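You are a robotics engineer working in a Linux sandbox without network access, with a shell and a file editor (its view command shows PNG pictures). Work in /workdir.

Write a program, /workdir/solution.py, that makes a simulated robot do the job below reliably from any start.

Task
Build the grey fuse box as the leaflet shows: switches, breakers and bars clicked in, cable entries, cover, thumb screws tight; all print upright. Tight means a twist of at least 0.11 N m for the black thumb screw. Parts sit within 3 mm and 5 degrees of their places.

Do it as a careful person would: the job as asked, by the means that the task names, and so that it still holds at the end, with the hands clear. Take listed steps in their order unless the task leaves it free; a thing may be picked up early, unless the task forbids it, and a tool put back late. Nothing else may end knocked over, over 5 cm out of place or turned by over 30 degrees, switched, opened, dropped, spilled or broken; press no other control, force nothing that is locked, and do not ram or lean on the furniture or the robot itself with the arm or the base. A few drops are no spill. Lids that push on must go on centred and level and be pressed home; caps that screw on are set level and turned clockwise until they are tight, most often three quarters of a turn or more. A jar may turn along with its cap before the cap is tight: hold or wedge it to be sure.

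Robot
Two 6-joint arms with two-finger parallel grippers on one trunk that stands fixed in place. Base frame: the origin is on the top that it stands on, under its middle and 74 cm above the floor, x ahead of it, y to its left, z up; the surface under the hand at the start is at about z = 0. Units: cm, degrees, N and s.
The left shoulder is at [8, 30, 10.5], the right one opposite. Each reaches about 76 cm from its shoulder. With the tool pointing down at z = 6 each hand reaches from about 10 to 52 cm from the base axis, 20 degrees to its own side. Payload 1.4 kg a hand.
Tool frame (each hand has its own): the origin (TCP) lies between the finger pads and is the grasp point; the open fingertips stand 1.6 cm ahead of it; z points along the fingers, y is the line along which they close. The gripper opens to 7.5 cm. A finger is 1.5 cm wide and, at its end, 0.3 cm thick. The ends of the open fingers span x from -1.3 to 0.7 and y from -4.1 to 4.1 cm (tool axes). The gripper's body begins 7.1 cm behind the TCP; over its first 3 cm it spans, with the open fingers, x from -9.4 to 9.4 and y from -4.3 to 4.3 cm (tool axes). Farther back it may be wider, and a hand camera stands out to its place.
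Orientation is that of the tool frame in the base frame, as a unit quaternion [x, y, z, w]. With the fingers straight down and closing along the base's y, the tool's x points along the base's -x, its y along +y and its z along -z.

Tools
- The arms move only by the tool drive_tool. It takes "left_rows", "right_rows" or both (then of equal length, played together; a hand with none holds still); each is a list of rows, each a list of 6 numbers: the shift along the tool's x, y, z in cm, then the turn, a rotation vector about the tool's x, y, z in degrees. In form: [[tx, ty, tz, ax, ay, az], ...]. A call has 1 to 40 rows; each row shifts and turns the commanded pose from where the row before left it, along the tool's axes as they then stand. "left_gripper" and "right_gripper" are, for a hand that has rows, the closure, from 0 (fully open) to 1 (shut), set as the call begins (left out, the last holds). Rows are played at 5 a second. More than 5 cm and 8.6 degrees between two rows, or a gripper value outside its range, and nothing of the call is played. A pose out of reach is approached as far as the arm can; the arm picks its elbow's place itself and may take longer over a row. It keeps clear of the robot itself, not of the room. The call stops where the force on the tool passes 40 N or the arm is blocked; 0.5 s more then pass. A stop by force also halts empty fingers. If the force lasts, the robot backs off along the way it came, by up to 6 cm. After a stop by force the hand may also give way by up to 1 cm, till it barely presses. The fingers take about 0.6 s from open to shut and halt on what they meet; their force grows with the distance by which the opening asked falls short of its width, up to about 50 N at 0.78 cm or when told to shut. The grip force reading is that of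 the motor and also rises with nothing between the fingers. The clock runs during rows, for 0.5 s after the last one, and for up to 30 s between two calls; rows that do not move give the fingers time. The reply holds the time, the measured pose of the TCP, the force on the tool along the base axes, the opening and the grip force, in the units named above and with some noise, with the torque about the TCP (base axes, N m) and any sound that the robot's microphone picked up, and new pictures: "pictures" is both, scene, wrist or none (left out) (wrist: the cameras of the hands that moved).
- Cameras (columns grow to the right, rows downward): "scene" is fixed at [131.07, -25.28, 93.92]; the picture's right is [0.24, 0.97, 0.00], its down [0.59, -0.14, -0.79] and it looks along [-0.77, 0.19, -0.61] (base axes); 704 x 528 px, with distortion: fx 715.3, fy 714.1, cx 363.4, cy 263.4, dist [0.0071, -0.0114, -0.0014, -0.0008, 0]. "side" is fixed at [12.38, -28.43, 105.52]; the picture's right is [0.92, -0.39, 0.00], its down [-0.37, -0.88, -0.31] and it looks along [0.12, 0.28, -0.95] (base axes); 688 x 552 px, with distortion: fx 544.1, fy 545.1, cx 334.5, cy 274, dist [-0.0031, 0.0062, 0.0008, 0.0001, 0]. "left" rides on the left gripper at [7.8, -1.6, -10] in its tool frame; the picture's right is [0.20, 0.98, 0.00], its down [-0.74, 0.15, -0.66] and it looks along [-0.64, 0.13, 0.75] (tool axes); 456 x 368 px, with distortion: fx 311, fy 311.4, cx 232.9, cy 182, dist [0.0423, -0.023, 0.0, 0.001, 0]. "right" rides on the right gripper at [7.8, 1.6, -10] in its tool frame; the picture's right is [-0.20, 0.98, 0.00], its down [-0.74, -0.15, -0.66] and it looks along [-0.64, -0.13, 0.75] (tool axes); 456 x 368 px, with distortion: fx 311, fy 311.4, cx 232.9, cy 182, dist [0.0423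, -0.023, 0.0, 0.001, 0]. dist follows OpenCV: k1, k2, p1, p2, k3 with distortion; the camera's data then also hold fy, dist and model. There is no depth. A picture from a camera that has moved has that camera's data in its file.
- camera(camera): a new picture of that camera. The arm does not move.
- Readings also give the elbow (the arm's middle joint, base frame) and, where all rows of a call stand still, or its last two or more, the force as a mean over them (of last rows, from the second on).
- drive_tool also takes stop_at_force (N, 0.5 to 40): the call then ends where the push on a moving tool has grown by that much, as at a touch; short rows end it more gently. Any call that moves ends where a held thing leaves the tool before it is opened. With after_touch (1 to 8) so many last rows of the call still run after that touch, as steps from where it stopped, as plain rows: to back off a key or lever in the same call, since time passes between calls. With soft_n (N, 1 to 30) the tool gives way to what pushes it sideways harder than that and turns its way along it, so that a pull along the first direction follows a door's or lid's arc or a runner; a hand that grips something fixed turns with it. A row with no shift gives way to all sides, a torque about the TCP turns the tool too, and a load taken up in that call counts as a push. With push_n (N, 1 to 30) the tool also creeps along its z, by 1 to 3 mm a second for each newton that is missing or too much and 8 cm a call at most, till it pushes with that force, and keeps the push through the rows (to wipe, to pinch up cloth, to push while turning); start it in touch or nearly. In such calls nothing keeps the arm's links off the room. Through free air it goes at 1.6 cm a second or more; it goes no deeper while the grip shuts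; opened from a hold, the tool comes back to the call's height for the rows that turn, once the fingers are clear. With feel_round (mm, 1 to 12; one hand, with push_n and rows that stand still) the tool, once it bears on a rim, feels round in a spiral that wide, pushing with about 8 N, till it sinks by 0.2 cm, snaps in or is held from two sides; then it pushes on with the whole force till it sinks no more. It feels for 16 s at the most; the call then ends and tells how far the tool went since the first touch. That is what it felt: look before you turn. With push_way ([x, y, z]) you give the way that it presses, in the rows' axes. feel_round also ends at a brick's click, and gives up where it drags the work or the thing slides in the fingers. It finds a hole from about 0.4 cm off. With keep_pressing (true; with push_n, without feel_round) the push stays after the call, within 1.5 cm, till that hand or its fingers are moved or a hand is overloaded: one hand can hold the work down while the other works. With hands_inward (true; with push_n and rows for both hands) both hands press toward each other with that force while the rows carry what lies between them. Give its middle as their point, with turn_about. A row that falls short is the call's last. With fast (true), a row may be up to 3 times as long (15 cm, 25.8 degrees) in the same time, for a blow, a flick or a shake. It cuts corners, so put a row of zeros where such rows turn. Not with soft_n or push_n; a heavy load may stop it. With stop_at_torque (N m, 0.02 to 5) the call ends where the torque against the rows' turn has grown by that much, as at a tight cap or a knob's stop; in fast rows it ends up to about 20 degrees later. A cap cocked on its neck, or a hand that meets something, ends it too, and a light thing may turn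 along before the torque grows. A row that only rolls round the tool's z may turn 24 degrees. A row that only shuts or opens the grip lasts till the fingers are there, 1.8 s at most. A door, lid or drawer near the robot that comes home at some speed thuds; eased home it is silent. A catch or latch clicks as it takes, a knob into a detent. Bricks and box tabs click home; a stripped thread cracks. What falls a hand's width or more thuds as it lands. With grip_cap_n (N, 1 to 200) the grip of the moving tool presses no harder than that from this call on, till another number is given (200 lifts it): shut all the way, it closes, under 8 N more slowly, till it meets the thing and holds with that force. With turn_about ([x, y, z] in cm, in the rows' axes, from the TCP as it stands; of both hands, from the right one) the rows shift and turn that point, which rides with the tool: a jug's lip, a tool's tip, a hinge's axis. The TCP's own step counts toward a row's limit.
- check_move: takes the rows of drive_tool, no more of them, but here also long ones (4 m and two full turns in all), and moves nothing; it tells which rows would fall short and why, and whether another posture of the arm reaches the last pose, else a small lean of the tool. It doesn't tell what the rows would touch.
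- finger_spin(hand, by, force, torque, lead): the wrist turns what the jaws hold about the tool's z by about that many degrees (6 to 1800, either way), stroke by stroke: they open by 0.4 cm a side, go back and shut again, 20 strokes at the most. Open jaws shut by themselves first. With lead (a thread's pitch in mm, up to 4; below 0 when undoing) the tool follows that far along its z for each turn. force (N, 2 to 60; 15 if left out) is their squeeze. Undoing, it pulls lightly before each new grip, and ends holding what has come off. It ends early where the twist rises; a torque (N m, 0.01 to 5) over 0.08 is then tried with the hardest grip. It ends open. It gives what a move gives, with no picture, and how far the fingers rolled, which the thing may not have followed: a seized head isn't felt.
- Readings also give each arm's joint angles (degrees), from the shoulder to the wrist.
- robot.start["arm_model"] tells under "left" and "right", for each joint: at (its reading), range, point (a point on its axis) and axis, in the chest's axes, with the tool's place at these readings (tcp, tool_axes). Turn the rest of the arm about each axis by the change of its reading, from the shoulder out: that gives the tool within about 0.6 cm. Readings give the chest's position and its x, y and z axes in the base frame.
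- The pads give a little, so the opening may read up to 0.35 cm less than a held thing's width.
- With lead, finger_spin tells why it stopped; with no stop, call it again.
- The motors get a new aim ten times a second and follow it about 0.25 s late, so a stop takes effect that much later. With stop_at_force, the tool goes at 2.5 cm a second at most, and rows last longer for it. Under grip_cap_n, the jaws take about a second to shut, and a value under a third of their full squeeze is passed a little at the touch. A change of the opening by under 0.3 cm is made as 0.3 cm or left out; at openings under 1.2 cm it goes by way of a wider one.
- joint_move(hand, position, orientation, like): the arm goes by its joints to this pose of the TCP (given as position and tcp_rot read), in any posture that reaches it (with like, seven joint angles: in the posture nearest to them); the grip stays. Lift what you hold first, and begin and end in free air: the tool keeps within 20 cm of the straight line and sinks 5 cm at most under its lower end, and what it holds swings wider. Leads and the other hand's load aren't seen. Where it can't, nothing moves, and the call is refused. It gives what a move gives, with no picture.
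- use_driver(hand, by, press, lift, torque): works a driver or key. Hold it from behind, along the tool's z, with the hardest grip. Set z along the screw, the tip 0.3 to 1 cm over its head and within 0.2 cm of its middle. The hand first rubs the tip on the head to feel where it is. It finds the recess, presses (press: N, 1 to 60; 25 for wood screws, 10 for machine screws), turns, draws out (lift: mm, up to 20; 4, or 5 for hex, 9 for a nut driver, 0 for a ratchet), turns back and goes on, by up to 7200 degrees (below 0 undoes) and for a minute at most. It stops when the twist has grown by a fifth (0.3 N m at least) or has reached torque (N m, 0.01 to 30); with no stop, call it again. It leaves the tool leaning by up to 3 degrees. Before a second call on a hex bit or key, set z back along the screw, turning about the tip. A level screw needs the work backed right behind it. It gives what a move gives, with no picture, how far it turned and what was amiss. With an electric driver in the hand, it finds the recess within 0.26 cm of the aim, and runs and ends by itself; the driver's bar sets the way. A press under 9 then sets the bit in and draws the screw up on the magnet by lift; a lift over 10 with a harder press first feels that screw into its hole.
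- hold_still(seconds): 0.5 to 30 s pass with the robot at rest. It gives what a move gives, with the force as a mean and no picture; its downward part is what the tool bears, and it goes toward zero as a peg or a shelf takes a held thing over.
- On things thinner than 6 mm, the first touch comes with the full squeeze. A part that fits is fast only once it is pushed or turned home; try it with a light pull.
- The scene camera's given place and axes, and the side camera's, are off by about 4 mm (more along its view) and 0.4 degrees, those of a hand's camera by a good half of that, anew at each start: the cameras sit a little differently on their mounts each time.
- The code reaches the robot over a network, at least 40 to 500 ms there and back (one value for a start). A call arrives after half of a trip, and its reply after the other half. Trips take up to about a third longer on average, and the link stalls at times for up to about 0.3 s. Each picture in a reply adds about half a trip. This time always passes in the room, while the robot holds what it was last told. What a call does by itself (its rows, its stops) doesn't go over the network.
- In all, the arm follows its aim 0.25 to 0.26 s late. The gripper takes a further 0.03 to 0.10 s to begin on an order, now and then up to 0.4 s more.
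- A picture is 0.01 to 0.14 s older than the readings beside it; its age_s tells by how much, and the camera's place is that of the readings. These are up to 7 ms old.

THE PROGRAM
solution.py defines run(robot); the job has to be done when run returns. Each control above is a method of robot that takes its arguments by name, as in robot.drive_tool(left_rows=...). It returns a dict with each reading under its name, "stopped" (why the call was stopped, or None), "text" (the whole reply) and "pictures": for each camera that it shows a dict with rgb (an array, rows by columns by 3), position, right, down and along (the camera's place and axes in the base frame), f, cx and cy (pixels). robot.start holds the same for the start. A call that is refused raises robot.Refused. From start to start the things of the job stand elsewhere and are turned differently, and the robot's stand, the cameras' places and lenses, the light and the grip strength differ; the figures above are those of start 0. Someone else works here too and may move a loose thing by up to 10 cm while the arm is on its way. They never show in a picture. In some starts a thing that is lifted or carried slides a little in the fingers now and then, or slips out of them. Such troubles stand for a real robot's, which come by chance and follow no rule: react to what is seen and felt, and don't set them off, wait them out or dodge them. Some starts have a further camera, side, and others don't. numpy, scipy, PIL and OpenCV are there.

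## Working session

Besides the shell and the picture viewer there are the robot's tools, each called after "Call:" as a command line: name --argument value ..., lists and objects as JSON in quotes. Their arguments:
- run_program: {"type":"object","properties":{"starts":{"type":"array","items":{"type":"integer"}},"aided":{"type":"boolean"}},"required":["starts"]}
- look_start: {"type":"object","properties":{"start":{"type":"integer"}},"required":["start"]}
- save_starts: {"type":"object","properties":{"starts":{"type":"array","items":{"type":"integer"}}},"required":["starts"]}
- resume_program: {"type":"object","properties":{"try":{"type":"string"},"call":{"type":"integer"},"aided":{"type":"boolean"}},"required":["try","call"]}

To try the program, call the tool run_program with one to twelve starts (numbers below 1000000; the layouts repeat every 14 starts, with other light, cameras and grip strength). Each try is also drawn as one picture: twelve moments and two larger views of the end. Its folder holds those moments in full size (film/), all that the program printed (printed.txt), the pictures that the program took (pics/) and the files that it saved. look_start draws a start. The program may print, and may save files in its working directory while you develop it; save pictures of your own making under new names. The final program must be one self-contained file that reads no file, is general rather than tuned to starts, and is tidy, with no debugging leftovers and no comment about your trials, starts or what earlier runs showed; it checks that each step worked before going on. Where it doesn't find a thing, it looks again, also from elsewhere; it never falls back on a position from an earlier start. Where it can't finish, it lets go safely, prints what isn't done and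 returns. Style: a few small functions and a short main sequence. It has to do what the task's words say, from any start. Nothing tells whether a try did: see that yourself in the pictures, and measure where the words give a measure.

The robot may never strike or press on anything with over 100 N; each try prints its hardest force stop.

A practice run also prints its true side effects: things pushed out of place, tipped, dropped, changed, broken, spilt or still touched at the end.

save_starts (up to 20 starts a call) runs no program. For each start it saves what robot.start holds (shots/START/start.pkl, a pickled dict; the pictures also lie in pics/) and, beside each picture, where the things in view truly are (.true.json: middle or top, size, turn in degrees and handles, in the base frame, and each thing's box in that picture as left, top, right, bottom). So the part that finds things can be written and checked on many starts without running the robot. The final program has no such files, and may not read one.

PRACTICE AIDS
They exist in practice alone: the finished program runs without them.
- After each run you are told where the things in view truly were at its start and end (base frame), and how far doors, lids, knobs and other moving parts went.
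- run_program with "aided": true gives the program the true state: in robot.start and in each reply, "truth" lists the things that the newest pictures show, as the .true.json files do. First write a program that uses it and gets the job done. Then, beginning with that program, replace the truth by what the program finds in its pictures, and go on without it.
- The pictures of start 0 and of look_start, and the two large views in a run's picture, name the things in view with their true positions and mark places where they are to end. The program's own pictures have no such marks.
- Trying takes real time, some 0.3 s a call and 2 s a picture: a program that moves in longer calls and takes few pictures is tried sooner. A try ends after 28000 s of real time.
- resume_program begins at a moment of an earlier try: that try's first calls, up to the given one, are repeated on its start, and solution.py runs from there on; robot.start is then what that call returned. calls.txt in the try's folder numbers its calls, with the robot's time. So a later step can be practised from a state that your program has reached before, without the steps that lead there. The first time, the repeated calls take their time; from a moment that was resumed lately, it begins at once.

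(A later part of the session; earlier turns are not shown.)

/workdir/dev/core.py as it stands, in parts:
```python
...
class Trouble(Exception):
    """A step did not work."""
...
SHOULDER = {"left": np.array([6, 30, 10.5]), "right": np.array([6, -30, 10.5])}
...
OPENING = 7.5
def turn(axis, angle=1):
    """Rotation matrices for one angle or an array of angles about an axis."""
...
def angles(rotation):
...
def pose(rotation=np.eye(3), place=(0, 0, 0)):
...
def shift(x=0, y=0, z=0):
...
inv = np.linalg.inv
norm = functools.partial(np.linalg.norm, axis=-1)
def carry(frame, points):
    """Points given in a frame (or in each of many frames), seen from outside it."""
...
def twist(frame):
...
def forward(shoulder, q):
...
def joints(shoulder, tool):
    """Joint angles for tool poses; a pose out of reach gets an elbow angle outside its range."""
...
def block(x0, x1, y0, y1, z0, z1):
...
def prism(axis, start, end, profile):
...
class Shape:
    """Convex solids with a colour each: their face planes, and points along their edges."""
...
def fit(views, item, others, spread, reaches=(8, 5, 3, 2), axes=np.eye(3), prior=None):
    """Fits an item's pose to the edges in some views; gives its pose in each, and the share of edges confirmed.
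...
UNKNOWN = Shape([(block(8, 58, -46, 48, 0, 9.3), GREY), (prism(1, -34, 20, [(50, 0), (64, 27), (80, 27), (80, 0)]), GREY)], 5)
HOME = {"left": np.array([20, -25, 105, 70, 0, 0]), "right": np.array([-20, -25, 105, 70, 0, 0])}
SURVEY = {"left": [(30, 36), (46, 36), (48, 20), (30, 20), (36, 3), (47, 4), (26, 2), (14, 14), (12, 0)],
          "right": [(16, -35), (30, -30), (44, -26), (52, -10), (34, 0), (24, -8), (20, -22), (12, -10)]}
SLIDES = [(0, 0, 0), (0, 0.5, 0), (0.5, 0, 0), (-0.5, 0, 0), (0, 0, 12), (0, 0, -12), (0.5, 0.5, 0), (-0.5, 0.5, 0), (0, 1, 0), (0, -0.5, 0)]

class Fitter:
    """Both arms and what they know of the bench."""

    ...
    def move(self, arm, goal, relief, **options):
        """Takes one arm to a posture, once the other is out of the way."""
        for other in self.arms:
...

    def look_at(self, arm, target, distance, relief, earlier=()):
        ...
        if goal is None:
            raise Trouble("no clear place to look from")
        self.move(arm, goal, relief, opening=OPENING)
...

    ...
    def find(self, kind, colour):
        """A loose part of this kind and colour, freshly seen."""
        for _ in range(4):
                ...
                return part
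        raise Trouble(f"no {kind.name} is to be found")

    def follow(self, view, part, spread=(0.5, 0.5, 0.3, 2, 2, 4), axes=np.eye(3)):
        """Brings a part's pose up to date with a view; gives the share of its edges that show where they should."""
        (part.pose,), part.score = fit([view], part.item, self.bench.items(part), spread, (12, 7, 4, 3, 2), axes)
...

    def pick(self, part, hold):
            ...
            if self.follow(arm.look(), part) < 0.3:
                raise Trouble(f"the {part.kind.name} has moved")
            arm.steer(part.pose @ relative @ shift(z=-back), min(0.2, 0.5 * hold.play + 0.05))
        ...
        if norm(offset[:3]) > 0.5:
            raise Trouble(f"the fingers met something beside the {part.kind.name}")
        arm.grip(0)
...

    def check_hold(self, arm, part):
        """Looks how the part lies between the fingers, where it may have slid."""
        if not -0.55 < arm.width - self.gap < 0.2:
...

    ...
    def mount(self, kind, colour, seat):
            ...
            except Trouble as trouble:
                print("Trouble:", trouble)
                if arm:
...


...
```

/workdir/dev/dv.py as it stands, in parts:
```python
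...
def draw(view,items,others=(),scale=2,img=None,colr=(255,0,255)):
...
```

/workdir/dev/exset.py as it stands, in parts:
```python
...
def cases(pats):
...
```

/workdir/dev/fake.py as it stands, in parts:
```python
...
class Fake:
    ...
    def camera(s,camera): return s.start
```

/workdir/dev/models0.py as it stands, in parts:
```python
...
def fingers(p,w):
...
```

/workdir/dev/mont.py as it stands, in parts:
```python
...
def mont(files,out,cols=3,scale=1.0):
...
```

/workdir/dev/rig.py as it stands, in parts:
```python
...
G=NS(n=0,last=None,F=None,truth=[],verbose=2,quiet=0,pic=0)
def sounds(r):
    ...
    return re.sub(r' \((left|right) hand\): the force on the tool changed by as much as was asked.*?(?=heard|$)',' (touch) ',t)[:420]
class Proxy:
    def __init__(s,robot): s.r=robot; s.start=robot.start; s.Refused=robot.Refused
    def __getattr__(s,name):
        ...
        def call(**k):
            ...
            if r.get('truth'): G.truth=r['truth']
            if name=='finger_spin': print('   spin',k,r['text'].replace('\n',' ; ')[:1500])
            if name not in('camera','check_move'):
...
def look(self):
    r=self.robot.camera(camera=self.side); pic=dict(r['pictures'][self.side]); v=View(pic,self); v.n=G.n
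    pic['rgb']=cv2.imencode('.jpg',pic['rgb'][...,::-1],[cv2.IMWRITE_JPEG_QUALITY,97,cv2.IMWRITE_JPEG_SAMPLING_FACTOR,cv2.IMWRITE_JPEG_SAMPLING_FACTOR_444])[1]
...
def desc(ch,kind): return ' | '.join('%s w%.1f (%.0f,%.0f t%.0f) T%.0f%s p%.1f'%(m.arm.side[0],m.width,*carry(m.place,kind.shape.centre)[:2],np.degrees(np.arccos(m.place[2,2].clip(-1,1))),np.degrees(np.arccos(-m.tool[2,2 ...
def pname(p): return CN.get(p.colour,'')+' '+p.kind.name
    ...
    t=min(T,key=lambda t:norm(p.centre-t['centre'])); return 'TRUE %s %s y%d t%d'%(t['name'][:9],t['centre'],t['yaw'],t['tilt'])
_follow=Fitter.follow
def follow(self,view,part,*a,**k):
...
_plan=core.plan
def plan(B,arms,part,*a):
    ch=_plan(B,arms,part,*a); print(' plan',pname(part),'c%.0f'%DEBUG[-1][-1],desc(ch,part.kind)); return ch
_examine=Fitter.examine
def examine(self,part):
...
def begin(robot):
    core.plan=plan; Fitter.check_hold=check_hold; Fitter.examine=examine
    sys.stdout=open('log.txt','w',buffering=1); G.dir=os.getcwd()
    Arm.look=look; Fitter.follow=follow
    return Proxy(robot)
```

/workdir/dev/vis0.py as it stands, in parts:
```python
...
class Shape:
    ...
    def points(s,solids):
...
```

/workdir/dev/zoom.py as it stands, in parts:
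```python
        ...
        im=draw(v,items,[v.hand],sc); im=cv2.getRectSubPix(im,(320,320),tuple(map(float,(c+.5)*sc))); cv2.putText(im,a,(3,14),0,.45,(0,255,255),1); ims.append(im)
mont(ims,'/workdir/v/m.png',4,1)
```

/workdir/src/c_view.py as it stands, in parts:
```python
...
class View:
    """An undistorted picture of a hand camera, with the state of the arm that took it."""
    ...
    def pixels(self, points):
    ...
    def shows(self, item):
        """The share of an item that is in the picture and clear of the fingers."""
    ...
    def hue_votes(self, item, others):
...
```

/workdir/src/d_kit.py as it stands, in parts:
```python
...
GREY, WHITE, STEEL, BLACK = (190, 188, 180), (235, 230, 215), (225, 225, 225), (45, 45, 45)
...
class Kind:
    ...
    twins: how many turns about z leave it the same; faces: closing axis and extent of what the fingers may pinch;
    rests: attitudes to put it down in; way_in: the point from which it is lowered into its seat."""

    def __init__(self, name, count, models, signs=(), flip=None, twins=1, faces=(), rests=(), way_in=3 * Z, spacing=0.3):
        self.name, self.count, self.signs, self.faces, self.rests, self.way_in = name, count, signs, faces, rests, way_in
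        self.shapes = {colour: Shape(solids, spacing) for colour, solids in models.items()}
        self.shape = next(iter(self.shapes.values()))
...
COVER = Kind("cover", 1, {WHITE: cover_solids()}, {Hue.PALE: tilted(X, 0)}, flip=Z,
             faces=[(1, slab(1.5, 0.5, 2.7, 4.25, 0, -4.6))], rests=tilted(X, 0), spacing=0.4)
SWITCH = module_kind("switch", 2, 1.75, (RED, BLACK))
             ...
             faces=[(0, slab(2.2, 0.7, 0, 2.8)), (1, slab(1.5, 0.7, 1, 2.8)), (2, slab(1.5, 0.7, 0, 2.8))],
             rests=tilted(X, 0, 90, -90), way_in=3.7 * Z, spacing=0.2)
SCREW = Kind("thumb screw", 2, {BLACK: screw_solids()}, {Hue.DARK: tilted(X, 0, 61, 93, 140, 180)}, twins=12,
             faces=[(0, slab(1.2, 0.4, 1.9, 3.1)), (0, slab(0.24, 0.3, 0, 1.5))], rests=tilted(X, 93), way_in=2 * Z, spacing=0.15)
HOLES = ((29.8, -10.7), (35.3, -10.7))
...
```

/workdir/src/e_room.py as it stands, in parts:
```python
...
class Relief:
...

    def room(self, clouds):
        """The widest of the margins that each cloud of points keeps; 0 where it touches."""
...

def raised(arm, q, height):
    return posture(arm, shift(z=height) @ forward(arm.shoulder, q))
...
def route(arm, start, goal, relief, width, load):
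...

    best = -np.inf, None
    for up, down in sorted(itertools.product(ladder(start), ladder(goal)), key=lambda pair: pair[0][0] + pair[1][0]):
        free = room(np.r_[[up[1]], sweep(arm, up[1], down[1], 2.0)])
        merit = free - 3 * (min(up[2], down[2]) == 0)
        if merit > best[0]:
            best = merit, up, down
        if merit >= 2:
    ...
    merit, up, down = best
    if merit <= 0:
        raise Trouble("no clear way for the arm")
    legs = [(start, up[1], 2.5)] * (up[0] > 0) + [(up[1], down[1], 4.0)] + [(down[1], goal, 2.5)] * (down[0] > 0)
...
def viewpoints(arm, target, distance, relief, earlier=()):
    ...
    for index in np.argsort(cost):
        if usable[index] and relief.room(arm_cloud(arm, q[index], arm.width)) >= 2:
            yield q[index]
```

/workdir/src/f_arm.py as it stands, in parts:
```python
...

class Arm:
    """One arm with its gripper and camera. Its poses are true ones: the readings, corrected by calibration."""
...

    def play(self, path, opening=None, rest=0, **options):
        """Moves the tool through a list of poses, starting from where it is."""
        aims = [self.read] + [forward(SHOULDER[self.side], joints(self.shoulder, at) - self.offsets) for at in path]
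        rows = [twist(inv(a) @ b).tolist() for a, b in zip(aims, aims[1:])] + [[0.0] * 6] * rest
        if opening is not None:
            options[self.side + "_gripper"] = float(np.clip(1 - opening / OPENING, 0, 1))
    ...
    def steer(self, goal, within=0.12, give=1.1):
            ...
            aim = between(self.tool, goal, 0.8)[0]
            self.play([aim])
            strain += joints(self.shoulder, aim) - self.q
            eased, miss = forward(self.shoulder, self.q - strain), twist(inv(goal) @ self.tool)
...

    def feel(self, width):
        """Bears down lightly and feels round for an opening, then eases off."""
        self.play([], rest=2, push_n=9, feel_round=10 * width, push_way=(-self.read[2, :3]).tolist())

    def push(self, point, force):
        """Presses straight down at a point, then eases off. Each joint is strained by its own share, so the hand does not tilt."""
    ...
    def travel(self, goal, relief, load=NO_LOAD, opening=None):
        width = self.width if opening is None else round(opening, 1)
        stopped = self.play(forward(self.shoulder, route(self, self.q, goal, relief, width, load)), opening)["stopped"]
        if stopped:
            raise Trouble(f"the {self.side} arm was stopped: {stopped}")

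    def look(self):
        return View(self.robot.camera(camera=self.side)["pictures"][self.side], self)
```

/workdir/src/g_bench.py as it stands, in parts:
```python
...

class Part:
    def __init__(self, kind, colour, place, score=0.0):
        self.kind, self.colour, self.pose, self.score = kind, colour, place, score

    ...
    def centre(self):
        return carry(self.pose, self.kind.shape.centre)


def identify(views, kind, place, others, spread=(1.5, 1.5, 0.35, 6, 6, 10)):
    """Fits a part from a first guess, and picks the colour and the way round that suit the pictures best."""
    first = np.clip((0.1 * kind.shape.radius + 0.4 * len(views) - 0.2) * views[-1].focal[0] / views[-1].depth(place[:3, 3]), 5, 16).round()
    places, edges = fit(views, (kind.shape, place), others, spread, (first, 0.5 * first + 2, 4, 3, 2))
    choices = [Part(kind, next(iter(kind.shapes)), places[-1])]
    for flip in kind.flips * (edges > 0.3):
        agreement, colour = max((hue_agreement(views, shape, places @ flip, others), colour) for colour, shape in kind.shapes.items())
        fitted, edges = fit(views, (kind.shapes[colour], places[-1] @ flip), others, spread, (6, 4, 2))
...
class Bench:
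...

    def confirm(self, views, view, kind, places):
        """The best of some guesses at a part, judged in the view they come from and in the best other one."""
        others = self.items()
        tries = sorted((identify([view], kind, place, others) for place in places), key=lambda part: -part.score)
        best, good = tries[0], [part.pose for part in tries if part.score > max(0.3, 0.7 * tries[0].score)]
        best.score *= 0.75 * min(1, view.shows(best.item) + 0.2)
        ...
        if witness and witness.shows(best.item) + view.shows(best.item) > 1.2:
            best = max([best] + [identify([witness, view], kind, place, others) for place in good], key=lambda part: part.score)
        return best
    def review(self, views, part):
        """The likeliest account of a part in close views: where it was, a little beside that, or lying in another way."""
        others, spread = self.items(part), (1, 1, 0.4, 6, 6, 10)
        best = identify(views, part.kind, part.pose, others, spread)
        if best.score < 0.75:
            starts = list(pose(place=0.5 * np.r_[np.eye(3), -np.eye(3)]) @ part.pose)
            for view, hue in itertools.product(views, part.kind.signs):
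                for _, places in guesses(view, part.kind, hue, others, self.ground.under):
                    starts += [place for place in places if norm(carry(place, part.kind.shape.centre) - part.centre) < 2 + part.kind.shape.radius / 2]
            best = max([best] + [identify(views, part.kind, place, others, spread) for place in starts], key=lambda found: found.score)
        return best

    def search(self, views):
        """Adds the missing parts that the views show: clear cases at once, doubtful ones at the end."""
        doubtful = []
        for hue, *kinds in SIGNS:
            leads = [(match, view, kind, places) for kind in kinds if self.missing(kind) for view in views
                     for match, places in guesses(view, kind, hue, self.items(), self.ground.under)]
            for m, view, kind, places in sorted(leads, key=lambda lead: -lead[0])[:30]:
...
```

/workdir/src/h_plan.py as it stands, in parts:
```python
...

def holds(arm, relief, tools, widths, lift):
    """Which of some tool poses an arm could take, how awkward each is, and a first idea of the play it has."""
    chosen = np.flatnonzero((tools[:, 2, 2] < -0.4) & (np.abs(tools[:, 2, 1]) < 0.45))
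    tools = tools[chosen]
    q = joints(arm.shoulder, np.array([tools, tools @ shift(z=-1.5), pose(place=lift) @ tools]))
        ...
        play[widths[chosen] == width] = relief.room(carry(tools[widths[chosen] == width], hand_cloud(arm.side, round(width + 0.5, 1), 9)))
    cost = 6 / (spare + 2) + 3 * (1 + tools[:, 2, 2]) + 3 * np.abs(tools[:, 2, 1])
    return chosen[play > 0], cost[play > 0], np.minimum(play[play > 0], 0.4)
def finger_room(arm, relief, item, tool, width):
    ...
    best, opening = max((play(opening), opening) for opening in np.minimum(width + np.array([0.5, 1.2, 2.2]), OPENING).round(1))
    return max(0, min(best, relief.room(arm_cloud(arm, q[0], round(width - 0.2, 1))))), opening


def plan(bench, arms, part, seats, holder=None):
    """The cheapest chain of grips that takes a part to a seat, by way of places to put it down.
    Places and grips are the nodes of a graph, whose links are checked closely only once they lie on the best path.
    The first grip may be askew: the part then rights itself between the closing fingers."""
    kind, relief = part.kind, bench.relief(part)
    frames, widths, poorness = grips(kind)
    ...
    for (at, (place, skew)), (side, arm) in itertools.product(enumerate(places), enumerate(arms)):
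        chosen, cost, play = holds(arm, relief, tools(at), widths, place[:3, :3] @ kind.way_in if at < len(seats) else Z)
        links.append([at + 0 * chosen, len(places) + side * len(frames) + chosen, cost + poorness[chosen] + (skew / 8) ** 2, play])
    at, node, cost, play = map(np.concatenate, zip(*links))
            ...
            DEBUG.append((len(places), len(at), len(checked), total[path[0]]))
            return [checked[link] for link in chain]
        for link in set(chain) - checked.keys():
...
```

```bash
cd /workdir; cat > dev/sub.py <<'E'
def sub(p,*pairs):
    p='/workdir/'+p; s=open(p).read()
    for a,b in pairs:
        assert a in s,(p,a); s=s.replace(a,b)
    open(p,'w').write(s)
E
cat > /tmp/e.py <<'E'
from sub import sub
sub('src/d_kit.py',('rests=tilted(X, 93), way_in=2 * Z','rests=tilted(X, 61, 93), way_in=2 * Z'))
sub('src/e_room.py',('''        merit = free - 3 * (min(up[2], down[2]) == 0)
        if merit > best[0]:
''','''        merit = free * (down[2] > 0) * (1 if up[2] else 0.04)
        if merit > best[0]:
'''),('best = -np.inf, None\n','best = 0, None, None\n'),('    if merit <= 0:\n','    if not merit:\n'),
('''def raised(arm''','''def raised(arm'''),
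("        if usable[index] and relief.room(arm_cloud(arm, q[index], arm.width)) >= 2:","        if usable[index] and relief.room(arm_cloud(arm, q[index], OPENING)) >= 2 and arm.may_take([q[index]]):"))
sub('src/f_arm.py',('''class Arm:''','''HOME = {"left": np.array([20, -25, 105, 70, 0, 0]), "right": np.array([-20, -25, 105, 70, 0, 0])}


class Arm:'''),
('''    def play(self, path, opening=None, rest=0, **options):
        """Moves the tool through a list of poses, starting from where it is."""
        aims = [self.read] + [forward(SHOULDER[self.side], joints(self.shoulder, at) - self.offsets) for at in path]
        rows = [twist(inv(a) @ b).tolist() for a, b in zip(aims, aims[1:])] + [[0.0] * 6] * rest
''','''    def rows(self, path):
        aims = [self.read] + [forward(SHOULDER[self.side], joints(self.shoulder, at) - self.offsets) for at in path]
        return [twist(inv(a) @ b).tolist() for a, b in zip(aims, aims[1:])]

    def may_take(self, postures):
        """Whether the robot finds some postures clear of its own body."""
        way = np.r_[np.linspace(self.q, HOME[self.side], 4)[1:], np.linspace(HOME[self.side], raised(self, postures[0], 6), 5)[1:], postures]
        return "robot's body" not in self.robot.check_move(**{self.side + "_rows": self.rows(forward(self.shoulder, way))})["text"]

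    def play(self, path, opening=None, rest=0, **options):
        """Moves the tool through a list of poses, starting from where it is."""
        rows = self.rows(path) + [[0.0] * 6] * rest
'''),
('''            self.play([aim])
''','''            if "would meet" in self.play([aim])["text"]:
                raise Trouble("the hand is too near the robot's body")
'''),
('''    def feel(self, width):
        """Bears down lightly and feels round for an opening, then eases off."""
        self.play([], rest=2, push_n=9, feel_round=10 * width, push_way=(-self.read[2, :3]).tolist())

''',''),
('''        width = self.width if opening is None else round(opening, 1)
        stopped = self.play(forward(self.shoulder, route(self, self.q, goal, relief, width, load)), opening)["stopped"]
        if stopped:
            raise Trouble(f"the {self.side} arm was stopped: {stopped}")
''','''        """Goes to a posture. Fingers that are to narrow do so at the start, fingers that are to open wait for the end."""
        width = self.width if opening is None else min(round(opening, 1), self.width)
        path = forward(self.shoulder, route(self, self.q, goal, relief, width, load))
        if self.play(path, opening if width < self.width else None)["stopped"]:
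            raise Trouble(f"the {self.side} arm was stopped: {self.reply['stopped']}")
        if opening is not None and opening > self.width + 0.15:
            self.grip(opening)
'''),
('''        return View(self.robot.camera(camera=self.side)["pictures"][self.side], self)''','''        reply = self.robot.camera(camera=self.side)
        self.snapped |= "snap" in reply["text"]
        return View(reply["pictures"][self.side], self)'''))
sub('src/g_bench.py',
('''    def confirm(self, views, view, kind, places):
        """The best of some guesses at a part, judged in the view they come from and in the best other one."""
        others = self.items()
        tries = sorted((identify([view], kind, place, others) for place in places), key=lambda part: -part.score)
''','''    def judge(self, views, kind, places, without=None, **options):
        """Parts fitted from some guesses, the likeliest first; one that would hover in the air is less likely."""
        others, relief = self.items(without), self.relief(without)
        found = [identify(views, kind, place, others, **options) for place in places]
        for part in found:
            part.score *= np.exp(-max(0, relief.gap(carry(part.pose, kind.shape.points)) - 0.3) ** 2 / 0.7)
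        return sorted(found, key=lambda part: -part.score)

    def confirm(self, views, view, kind, places):
        """The best of some guesses at a part, judged in the view they come from and in the best other one."""
        tries = self.judge([view], kind, places)
'''),
("best = max([best] + [identify([witness, view], kind, place, others) for place in good], key=lambda part: part.score)","best = max([best] + self.judge([witness, view], kind, good), key=lambda part: part.score)"),
('''        others, spread = self.items(part), (1, 1, 0.4, 6, 6, 10)
        best = identify(views, part.kind, part.pose, others, spread)
        if best.score < 0.75:
            starts = list(pose(place=0.5 * np.r_[np.eye(3), -np.eye(3)]) @ part.pose)
            for view, hue in itertools.product(views, part.kind.signs):
                for _, places in guesses(view, part.kind, hue, others, self.ground.under):
                    starts += [place for place in places if norm(carry(place, part.kind.shape.centre) - part.centre) < 2 + part.kind.shape.radius / 2]
            best = max([best] + [identify(views, part.kind, place, others, spread) for place in starts], key=lambda found: found.score)
        return best
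''','''        kind, spread = part.kind, (1, 1, 0.4, 6, 6, 10)
        best, = self.judge(views, kind, [part.pose], part, spread=spread)
        if best.score < 0.75:
            starts = list(NUDGES @ part.pose)
            for view, hue in itertools.product(views, kind.signs):
                for _, places in guesses(view, kind, hue, self.items(part), self.relief(part).under):
                    starts += [place for place in places if norm(carry(place, kind.shape.centre) - part.centre) < 2 + kind.shape.radius / 2]
            best = self.judge(views, kind, starts, part, spread=spread)[0]
        return best

    def gone(self, views):
        """The loose parts that should show plainly in the views, and do not."""
        def absent(view, part):
            good, total = view.hue_votes(part.item, self.items(part))
            return good.sum() < 0.25 * total.sum() - 25

        clear = {part: [view for view in views if view.shows(part.item) > 0.9 and norm(view.eye - part.centre) < 36] for part in self.parts}
        return [part for part in self.parts if clear[part] and all(absent(view, part) for view in clear[part])]
'''),
('''        doubtful = []
''','''        doubtful, ground = [], self.relief() if self.mounted else self.ground
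'''),
("guesses(view, kind, hue, self.items(), self.ground.under)]","guesses(view, kind, hue, self.items(), ground.under)]"),
('''class Part:''','''NUDGES = pose(place=0.5 * np.r_[[0 * Z], np.eye(3), -np.eye(3)])


class Part:'''))
sub('src/e_room.py',('''    def room(self, clouds):''','''    def gap(self, points):
        """How far some points are above what lies under them or right beside them."""
        cells = self.cells(points)
        return (points[:, 2] - self.layers[2, cells[:, 0] * self.SIZE[1] + cells[:, 1]]).min() + self.MARGINS[2]

    def room(self, clouds):'''))
sub('src/h_plan.py',
('''def holds(arm, relief, tools, widths, lift):
    """Which of some tool poses an arm could take, how awkward each is, and a first idea of the play it has."""
    chosen = np.flatnonzero((tools[:, 2, 2] < -0.4) & (np.abs(tools[:, 2, 1]) < 0.45))
''','''def holds(arm, relief, tools, widths, lift, seating):
    """Which of some tool poses an arm could take, how awkward each is, and a first idea of the play it has.

    One camera measures distance badly, so at a seat it has to look down steeply."""
    steep = -tools[:, 2, :3] @ arm.mount[:3, 2]
    chosen = np.flatnonzero((tools[:, 2, 2] < -0.4) & (np.abs(tools[:, 2, 1]) < 0.45) & (steep > 0.45 * seating - 0.1 * (not seating)))
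'''),
("    cost = 6 / (spare + 2) + 3 * (1 + tools[:, 2, 2]) + 3 * np.abs(tools[:, 2, 1])","    cost = 6 / (spare + 2) + 3 * (1 + tools[:, 2, 2]) + 3 * np.abs(tools[:, 2, 1]) + 1.5 * (1 - steep[chosen])"),
("    return max(0, min(best, relief.room(arm_cloud(arm, q[0], round(width - 0.2, 1))))), opening","    best = min(best, relief.room(arm_cloud(arm, q[0], round(width - 0.2, 1))))\n    return best if best > 0 and arm.may_take([q[2], q[0], posture(arm, tool @ shift(z=0.7))]) else 0, opening"),
("def plan(bench, arms, part, seats, holder=None):","def plan(bench, arms, part, seats, failed, holder=None):"),
("The first grip may be askew: the part then rights itself between the closing fingers.","The first grip may be askew: the part then rights itself between the closing fingers.\n    Tool poses like those that have failed are shunned."),
('''        chosen, cost, play = holds(arm, relief, tools(at), widths, place[:3, :3] @ kind.way_in if at < len(seats) else Z)
''','''        chosen, cost, play = holds(arm, relief, tools(at), widths, place[:3, :3] @ kind.way_in if at < len(seats) else Z, at < len(seats))
        for tool in failed:
            unlike = twist(inv(tool) @ tools(at, chosen)) / np.repeat((2, 25), 3) if len(chosen) else np.zeros((0, 6))
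            cost += 4 * np.exp(-norm(unlike) ** 2)
'''),
("            return [checked[link] for link in chain]","            DEBUG.append([checked[link] for link in chain])\n            return checked[chain[0]]"))
E
dev/py /tmp/e.py
cat > src/i_job.py <<'E'

# ---------------------------------------------------------------- looking about

UNKNOWN = Shape([(block(8, 58, -46, 48, 0, 9.3), GREY), (prism(1, -34, 20, [(50, 0), (64, 27), (80, 27), (80, 0)]), GREY)], 5)
SURVEY = {"left": [(30, 36), (46, 36), (48, 20), (30, 20), (36, 3), (47, 4), (26, 2), (14, 14), (12, 0)],
          "right": [(16, -35), (30, -30), (44, -26), (52, -10), (34, 0), (24, -8), (20, -22), (12, -10)]}


class Scout:
    """Both arms and what they know of the bench."""

    def __init__(self, robot):
        self.arms = [Arm(robot, side) for side in SHOULDER]
        relief, views = Relief([(UNKNOWN, pose()), (STAND, pose())]), []
        for arm in self.arms:
            arm.play(forward(arm.shoulder, sweep(arm, arm.q, raised(arm, arm.q, 6))))
            arm.travel(HOME[arm.side], relief)
        for arm in self.arms:
            views += [self.look_at(arm, np.r_[spot, 2], 31, relief) for spot in SURVEY[arm.side]]
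            for count in range(3):
                views.append(self.look_at(arm, np.array([36, 1, 2]), 28, relief, views[len(views) - count:]))
        self.bench = Bench(calibrate(self.arms, views), views)
        self.bench.search(views)

    def move(self, arm, goal, relief, **options):
        """Takes one arm to a posture, once the other is out of the way."""
        for other in self.arms:
            if other is not arm and np.abs(other.q - HOME[other.side]).max() > 12:
                other.travel(HOME[other.side], relief)
        arm.travel(goal, relief, **options)

    def look_at(self, arm, target, distance, relief, earlier=()):
        goal = next(viewpoints(arm, target, distance, relief, earlier), None)
        if goal is None:
            raise Trouble("no clear place to look from")
        self.move(arm, goal, relief, opening=OPENING)
        return arm.look()

    def look_round(self, target, distance, count):
        arm, views, relief = self.arms[int(target[1] < 0)], [], self.bench.relief()
        for _ in range(count):
            views.append(self.look_at(arm, target, distance, relief, views))
        return views

    def examine(self, part):
        """Looks closely at a part from two sides, and tells whether it is there. What has gone is looked for nearby."""
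        views = self.look_round(part.centre, 16 + part.kind.shape.radius, 2)
        found = self.bench.review(views, part)
        there = found.score > 0.3
        if there:
            part.pose, part.colour, part.score = found.pose, found.colour, found.score
        gone = [other for other in self.bench.gone(views) if other is not part] + [part] * (not there)
        for other in gone:
            views += self.look_round(other.centre, 32, 3)
            self.bench.parts.remove(other)
        if gone or any(self.bench.missing(kind) for kind in LOOSE):
            self.bench.search(views)
        return there

    def find(self, kind, colour):
        """A loose part of this kind and colour, freshly seen."""
        for _ in range(5):
            loose = [part for part in self.bench.parts if part.kind is kind]
            for part in sorted(loose, key=lambda part: 2 * (part.colour != colour) + 0.5 * part.failures - part.score):
                if part in self.bench.parts and (part.colour == colour or not self.bench.missing(kind)) and self.examine(part) and part.colour == colour:
                    return part
            if self.bench.missing(kind):
                self.bench.search([self.look_at(arm, np.r_[spot + np.random.uniform(-3, 3, 2), 2], 31, self.bench.relief())
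                                   for arm in self.arms for spot in SURVEY[arm.side]])
        raise Trouble(f"no {kind.name} is to be found")

    def follow(self, view, part, spread=(0.5, 0.5, 0.3, 2, 2, 4), starts=NUDGES, axes=np.eye(3)):
        """Brings a part's pose up to date with a view; gives the share of its edges that show where they should."""
        best = None, -1
        for number, start in enumerate(starts @ part.pose):
            (place,), score = fit([view], (part.item[0], start), self.bench.items(part), spread, (12, 7, 4, 3, 2), axes)
            best = (place, score) if score > best[1] + 0.04 else best
            if best[1] > 0.62:
                break
        part.pose, part.score = best
        return part.score

    def follow_box(self, view):
        if self.follow(view, self.bench.box, (0.3, 0.3, 0.3, 0.5, 0.5, 0.7)) < 0.33:
            raise Trouble("the fuse box is not where it was")

    def find_box(self):
        """Looks at the box from above and, if it has moved, tries places ever farther from the old one."""
        box, best = self.bench.box, (None, 0.35)
        box.level()
        view, = self.look_round(box.centre, 34, 1)
        for x, y, yaw in sorted(itertools.product(range(-10, 11, 2), range(-10, 11, 2), (0, -1, 1, -2, 2)), key=norm):
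            start = box.pose @ pose(turn(Z, 10 * yaw), (x, y, 0))
            (place,), score = fit([view], (box.item[0], start), [], (2, 2, 0.3, 1, 1, 8), (14, 8, 4, 2))
            best = (place, score) if score > best[1] else best
            if best[1] > 0.55:
                break
        if best[0] is None:
            raise Trouble("the fuse box is not to be found")
        box.pose = best[0]
        box.level()


# ---------------------------------------------------------------- handling parts

SLIDES = np.array([pose(turn(Y, swing), (x, 0, z + 1)) @ shift(z=-1) for x, z, swing in (
    (0, 0, 0), (0, 0.5, 0), (0.5, 0, 0), (-0.5, 0, 0), (0, 0, 12), (0, 0, -12), (0.5, 0.5, 0), (-0.5, 0.5, 0), (0, 1, 0), (0, -0.5, 0))])


class Fitter(Scout):
    """Takes parts to their seats. held is the pose of a part in the frame of the tool that holds it, gap its width there."""
    held = None

    def pick(self, part, hold):
        arm, relative = hold.arm, inv(part.pose) @ hold.tool
        self.move(arm, posture(arm, hold.tool @ shift(z=-BACK_OFF)), self.bench.relief(), opening=hold.opening)
        for back in (2.2, 0):
            view = arm.look()
            if self.follow(view, part) < 0.15 or part in self.bench.gone([view]):
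                raise Trouble(f"the {part.kind.name} has moved")
            arm.steer(part.pose @ relative @ shift(z=-back), min(0.2, 0.5 * hold.play + 0.05))
        offset = twist(inv(part.pose @ relative) @ arm.tool)
        if norm(offset[:3]) > 0.5:
            raise Trouble(f"the fingers met something beside the {part.kind.name}")
        offset *= (1, 0, 1, 0, 1, 0)
        self.held, self.gap = inv(hold.grip @ pose(turn(offset[3:]), offset[:3])), hold.width
        arm.grip(0)
        self.check_width(arm, part)
        arm.play(forward(arm.shoulder, np.array([raised(arm, arm.q, height) for height in (0.7, 1.5, 3)])))
        self.check_hold(arm, part)

    def check_width(self, arm, part):
        if not -0.55 < arm.width - self.gap < 0.25:
            raise Trouble(f"the {part.kind.name} is not rightly in the fingers")

    def check_hold(self, arm, part):
        """Looks how the part lies between the fingers, where it may have slid."""
        self.check_width(arm, part)
        view, tool, part.pose = arm.look(), arm.tool, arm.tool @ self.held
        self.follow(view, part, (0.4, 0.06, 0.4, 1, 6, 1), tool @ SLIDES @ inv(tool), tool[:3, :3])
        self.held = inv(tool) @ part.pose
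        return view

    def bring(self, arm, part, place):
        load = carry(self.held, part.kind.shape.points)
        self.move(arm, posture(arm, place @ inv(self.held)), self.bench.relief(part), load=load)

    def let_go(self, arm, opening):
        self.held = None
        arm.grip(opening)
        arm.play(forward(arm.shoulder, np.array([posture(arm, arm.tool @ shift(z=-back)) for back in (1, 2, 3, BACK_OFF)])))

    def park(self, part, hold):
        arm = hold.arm
        self.bring(arm, part, shift(z=2) @ hold.place)
        self.check_hold(arm, part)
        arm.steer(shift(z=-0.8) @ hold.place @ inv(self.held), give=0.8)
        part.pose = arm.tool @ self.held
        part.drop(self.bench.relief(part))
        self.let_go(arm, hold.opening)

    def recover(self, part, hold):
        """After a mishap: puts back what the hand still holds, and gets the hand clear."""
        arm = hold.arm
        try:
            if self.held is not None:
                self.check_width(arm, part)
                arm.steer(shift(z=1) @ arm.tool)
                return self.park(part, hold)
        except Trouble:
            part.pose = arm.tool @ self.held
            part.drop(self.bench.relief(part))
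        self.let_go(arm, arm.width + 1 if self.held is not None and arm.width > 0.2 else arm.width)

    def line_up(self, arm, part, seat):
        """Sees the held part and the box in one picture, and steers the part to a pose in the box's frame."""
        self.follow_box(self.check_hold(arm, part))
        return arm.steer(self.bench.box.pose @ seat @ inv(self.held), 0.1)

    def off_seat(self, place, seat):
        return twist(inv(self.bench.box.pose @ seat) @ place)

    def slip_in(self, arm, seat, side):
        """Gets a cable entry into its narrow cut-out: one corner first, sideways till it touches, then level."""
        corner = shift(1.74 * side)
        steps = [(-0.3, 3.3, 10), (-0.3, 2.3, 10), (-0.05, 2.3, 10), (0.2, 2.3, 10), (0.2, 2.1, 5), (0.15, 1.8, 1), (0.1, 1.4, 0)]
        path = [self.bench.box.pose @ seat @ shift(x * side, 0, z) @ corner @ pose(turn(Y, tilt * side)) @ inv(corner) @ inv(self.held)
                for x, z, tilt in steps]
        arm.steer(path[0], 0.1)
        arm.steer(path[1], 0.1, 0.6)
        arm.play(path[2:])

    def press_home(self, arm, part, seat):
        """Presses a part that is nearly in its seat; tells whether it clicked or, if it has no catch, went all the way."""
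        for force in part.kind.forces:
            if not arm.snapped:
                arm.push((arm.tool @ self.held)[:3, 3], force)
        print("   pressed", arm.snapped, self.off_seat(arm.tool @ self.held, seat))
        return arm.snapped or len(part.kind.forces) < 2 and self.off_seat(arm.tool @ self.held, seat)[2] < 0.4

    def insert(self, part, hold, seat):
        arm, way_in = hold.arm, np.array(part.kind.way_in)
        seat = min(seat @ part.kind.twins, key=lambda twin: np.abs(self.bench.box.pose @ twin - hold.place).max())
        self.bring(arm, part, hold.place @ pose(place=way_in + 2 * Z))
        self.line_up(arm, part, seat @ pose(place=way_in))
        arm.snapped = False
        for attempt, miss in enumerate(MISSES):
            aim = pose(place=miss) @ seat
            self.line_up(arm, part, aim @ shift(z=way_in[2] - 0.4))
            if part.kind is ENTRY:
                self.slip_in(arm, seat, (-1) ** attempt)
            self.line_up(arm, part, aim)
            print("   lowered", self.off_seat(arm.tool @ self.held, seat))
            if self.off_seat(arm.tool @ self.held, seat)[2] < 0.6 and self.press_home(arm, part, seat):
                part.pose = self.bench.box.pose @ seat
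                return self.let_go(arm, hold.opening)
            arm.steer(shift(z=0.6) @ arm.tool)
        arm.steer(self.bench.box.pose @ seat @ pose(place=way_in) @ inv(self.held))
        raise Trouble(f"the {part.kind.name} does not go in")

    def sits(self, part, seat):
        """Whether a part, as last seen, is in a seat."""
        off = min(self.off_seat(part.pose, seat @ part.kind.twins), key=lambda off: norm(off[3:]))
        print("   sits?", off)
        return norm(off[:3]) < 0.7 and norm(off[3:5]) < 7 and (abs(off[5]) < 7 or part.kind is SCREW)

    def mount(self, kind, colour, seat):
        """Takes one part to its seat, putting it down and gripping it anew as often as need be."""
        failed = []
        while len(failed) < 10:
            part, first, hold = self.find(kind, colour), None, None
            try:
                first = hold = plan(self.bench, self.arms, part, self.bench.box.pose @ seat @ kind.twins, failed)
                self.pick(part, hold)
                hold = plan(self.bench, self.arms, part, self.bench.box.pose @ seat @ kind.twins, failed, hold.arm)
                if not hold.seat:
                    self.park(part, hold)
                    failed.append(pose())
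                    continue
                self.insert(part, hold, seat)
                view = hold.arm.look()
                self.follow_box(view)
                self.follow(view, part)
                if self.sits(part, seat) or hold.arm.snapped:
                    self.bench.box.level()
                    return part
            except Trouble as trouble:
                print("Trouble:", trouble)
                if first:
                    self.recover(part, first)
            part.failures += 1
            failed.append(hold.tool if hold else pose())
            if hold and hold.seat:
                self.find_box()
        raise Trouble(f"the {kind.name} could not be mounted")


MISSES = [(0, 0, 0), (0, 0, 0), (-0.1, 0.1, 0), (0.1, -0.1, 0), (-0.1, -0.1, 0), (0.1, 0.1, 0)]
LOOSE = (SWITCH, BREAKER, BAR, ENTRY, COVER, SCREW)
MODULES = ((SWITCH, RED, -6.3), (SWITCH, BLACK, -2.7), *((BREAKER, BLUE if slot < 3 else YELLOW, 1.8 * slot) for slot in range(5)))
STEPS = ([(kind, colour, shift(x, 0, 0.7)) for kind, colour, x in MODULES] + [(BAR, colour, shift(x, 6.7, 0.4)) for colour, x in SOCKETS.items()]
         + [(ENTRY, BLACK, shift(x, -9.35, 0.8)) for x in (-4, 4)] + [(COVER, WHITE, shift(z=3.6))] + [(SCREW, BLACK, shift(*post, 5.35)) for post in POSTS])
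E
cat > /tmp/e.py <<'E'
from sub import sub
sub('src/g_bench.py',("self.kind, self.colour, self.pose, self.score = kind, colour, place, score","self.kind, self.colour, self.pose, self.score, self.failures = kind, colour, place, score, 0"),
('''        return carry(self.pose, self.kind.shape.centre)
''','''        return carry(self.pose, self.kind.shape.centre)

    def level(self):
        """Stands the part flat on the board."""
        self.pose = pose(turn(Z, angles(self.pose[:3, :3])[2]), (*self.pose[:2, 3], BOARD_TOP))

    def drop(self, relief):
        """Lets the part come down on what lies under it."""
        self.pose = shift(z=-max(relief.gap(carry(self.pose, self.kind.shape.points)), -0.8)) @ self.pose
'''))
sub('src/d_kit.py',('''    rests: attitudes to put it down in; way_in: the point from which it is lowered into its seat."""

    def __init__(self, name, count, models, signs=(), flip=None, twins=1, faces=(), rests=(), way_in=3 * Z, spacing=0.3):
        self.name, self.count, self.signs, self.faces, self.rests, self.way_in = name, count, signs, faces, rests, way_in
''','''    rests: attitudes to put it down in; way_in: the point from which it is lowered into its seat;
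    forces: the push that seats it, or several for a part that is pressed ever harder till it clicks."""

    def __init__(self, name, count, models, signs=(), flip=None, twins=1, faces=(), rests=(), way_in=3 * Z, forces=(14, 24, 34), spacing=0.3):
        self.name, self.count, self.signs, self.faces = name, count, signs, faces
        self.rests, self.way_in, self.forces = rests, way_in, forces
'''),("rests=tilted(X, 0), spacing=0.4)","rests=tilted(X, 0), forces=(14,), spacing=0.4)"),("way_in=3.7 * Z, spacing=0.2)","way_in=3.7 * Z, forces=(20,), spacing=0.2)"),("way_in=2 * Z, spacing=0.15","way_in=2 * Z, forces=(), spacing=0.15"))
sub('dev/rig.py',('''    ch=_plan(B,arms,part,*a); print(' plan',pname(part),'c%.0f'%DEBUG[-1][-1],desc(ch,part.kind)); return ch''','''    h=_plan(B,arms,part,*a); print(' plan',pname(part),'c%.0f'%DEBUG[-2][-1],desc(DEBUG[-1],part.kind)); return h'''),
("_follow=Fitter.follow","_follow=Scout.follow"),("_examine=Fitter.examine","_examine=Scout.examine"),("Fitter.examine=examine","Scout.examine=examine"),("Fitter.follow=follow","Scout.follow=follow"),
("v=View(pic,self); v.n=G.n","v=View(pic,self); v.n=G.n; self.snapped|='snap' in r['text']\n    if 'heard' in r['text']: print('   camera heard',sounds(r))"),
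("            if name=='finger_spin'","            if name=='check_move' and 'every row' not in r['text']: print('   check',r['text'][:110])\n            if name=='finger_spin'"),
("class Proxy:",'''_search=Bench.search
def search(self,views):
    n=len(self.parts); _search(self,views); print(' search of %d views:'%len(views),'; '.join('%s %.2f %s t%.0f'%(pname(p),p.score,p.centre.round(1),np.degrees(np.arccos(p.pose[2,2].clip(-1,1)))) for p in self.parts[n:]),'| missing',[k.name for k in LOOSE if self.missing(k)])
class Proxy:'''),("    core.plan=plan;","    Bench.search=search; core.plan=plan;"))
E
dev/py /tmp/e.py; bash dev/build.sh; T=0.3 dev/py dev/exset.py 016 017 | tail -12
```

```text
016_197:200 screw 0.00 off 0.2 [ 0.3  0.3 -0. ] tilt 93 +0
016_199:147 entry 0.52 off 0.8 [ 0.4 -0.3  0.8] tilt 90 -89
016_199:147 cover 0.84 off 0.5 [-0.2  0.1 -0.9] tilt 0 +1
016_199:231 screw 0.78 off 0.3 [0.5 0.5 0.3] tilt 61 -2
016_202:285 screw 0.25 off 0.9 [0.3 0.4 0.9] tilt 61 +115
016_203:216 screw 0.63 off 0.3 [-0.3 -0.1 -0.7] tilt 101 +1
016_203:367 screw 0.00 off 9.6 [-5.8  7.8 -0.1] tilt 93 +0
016_205:231 screw 0.48 off 0.2 [ 0.   0.1 -0.7] tilt 93 +0
017_219:126 entry 0.66 off 0.3 [-0.7  0.2  0.8] tilt 0 +92
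cable entry 20 score [0.51 0.72] mean [-0.   -0.01  0.16] sd [0.28 0.14 0.29] tilt 10.5 1.2s
cover 9 score [0.65 0.9 ] mean [ 0.12 -0.18 -0.06] sd [0.2  0.23 0.34] tilt 0.7 1.3s
thumb screw 32 score [0.34 0.58] mean [ 0.12  0.05 -0.05] sd [0.27 0.21 0.32] tilt 5.2 1.0s
```

```bash
cd /workdir; cat > dev/exview.py <<'E'
from exset import *
ims=[]; R=55
for a in sys.argv[1:]:
    run,n=a.split(':')
    for name,V,B,p,t in cases([run.replace('_','_start')]):
        if name==a and p.kind is not COVER:
            f=B.review(V,p); g,=B.judge(V,p.kind,[p.pose],p,spread=(1,1,.4,6,6,10)); print(a,'review %.2f'%f.score,f.centre,'prior %.2f'%g.score,g.centre,'true',t['centre'],t['tilt'])
            for v in V:
                v.rgb=255*(v.rgb/255)**.7; c=v.pixels(f.centre); sc=105/R
                for it in ([],[f.item],[g.item]): ims.append(cv2.getRectSubPix(draw(v,it,[v.hand],sc),(210,210),tuple(map(float,(c+.5)*sc))))
mont(ims,'/workdir/v/m.png',6,1)
E
dev/py dev/exview.py 017_219:126 016_202:285 016_199:147
```

```text
017_219:126 review 0.66 [ 16.48 -28.7    2.19] prior 0.45 [ 16.92 -29.     1.47] true [17.2, -28.9, 1.4] 0
016_202:285 review 0.25 [ 18.18 -32.8    1.76] prior 0.24 [ 18.18 -32.8    1.77] true [17.9, -33.2, 0.9] 61
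016_199:147 review 0.52 [ 13.99 -25.35   1.47] prior 0.38 [ 13.31 -25.47   1.44] true [13.6, -25.1, 0.7] 90
```

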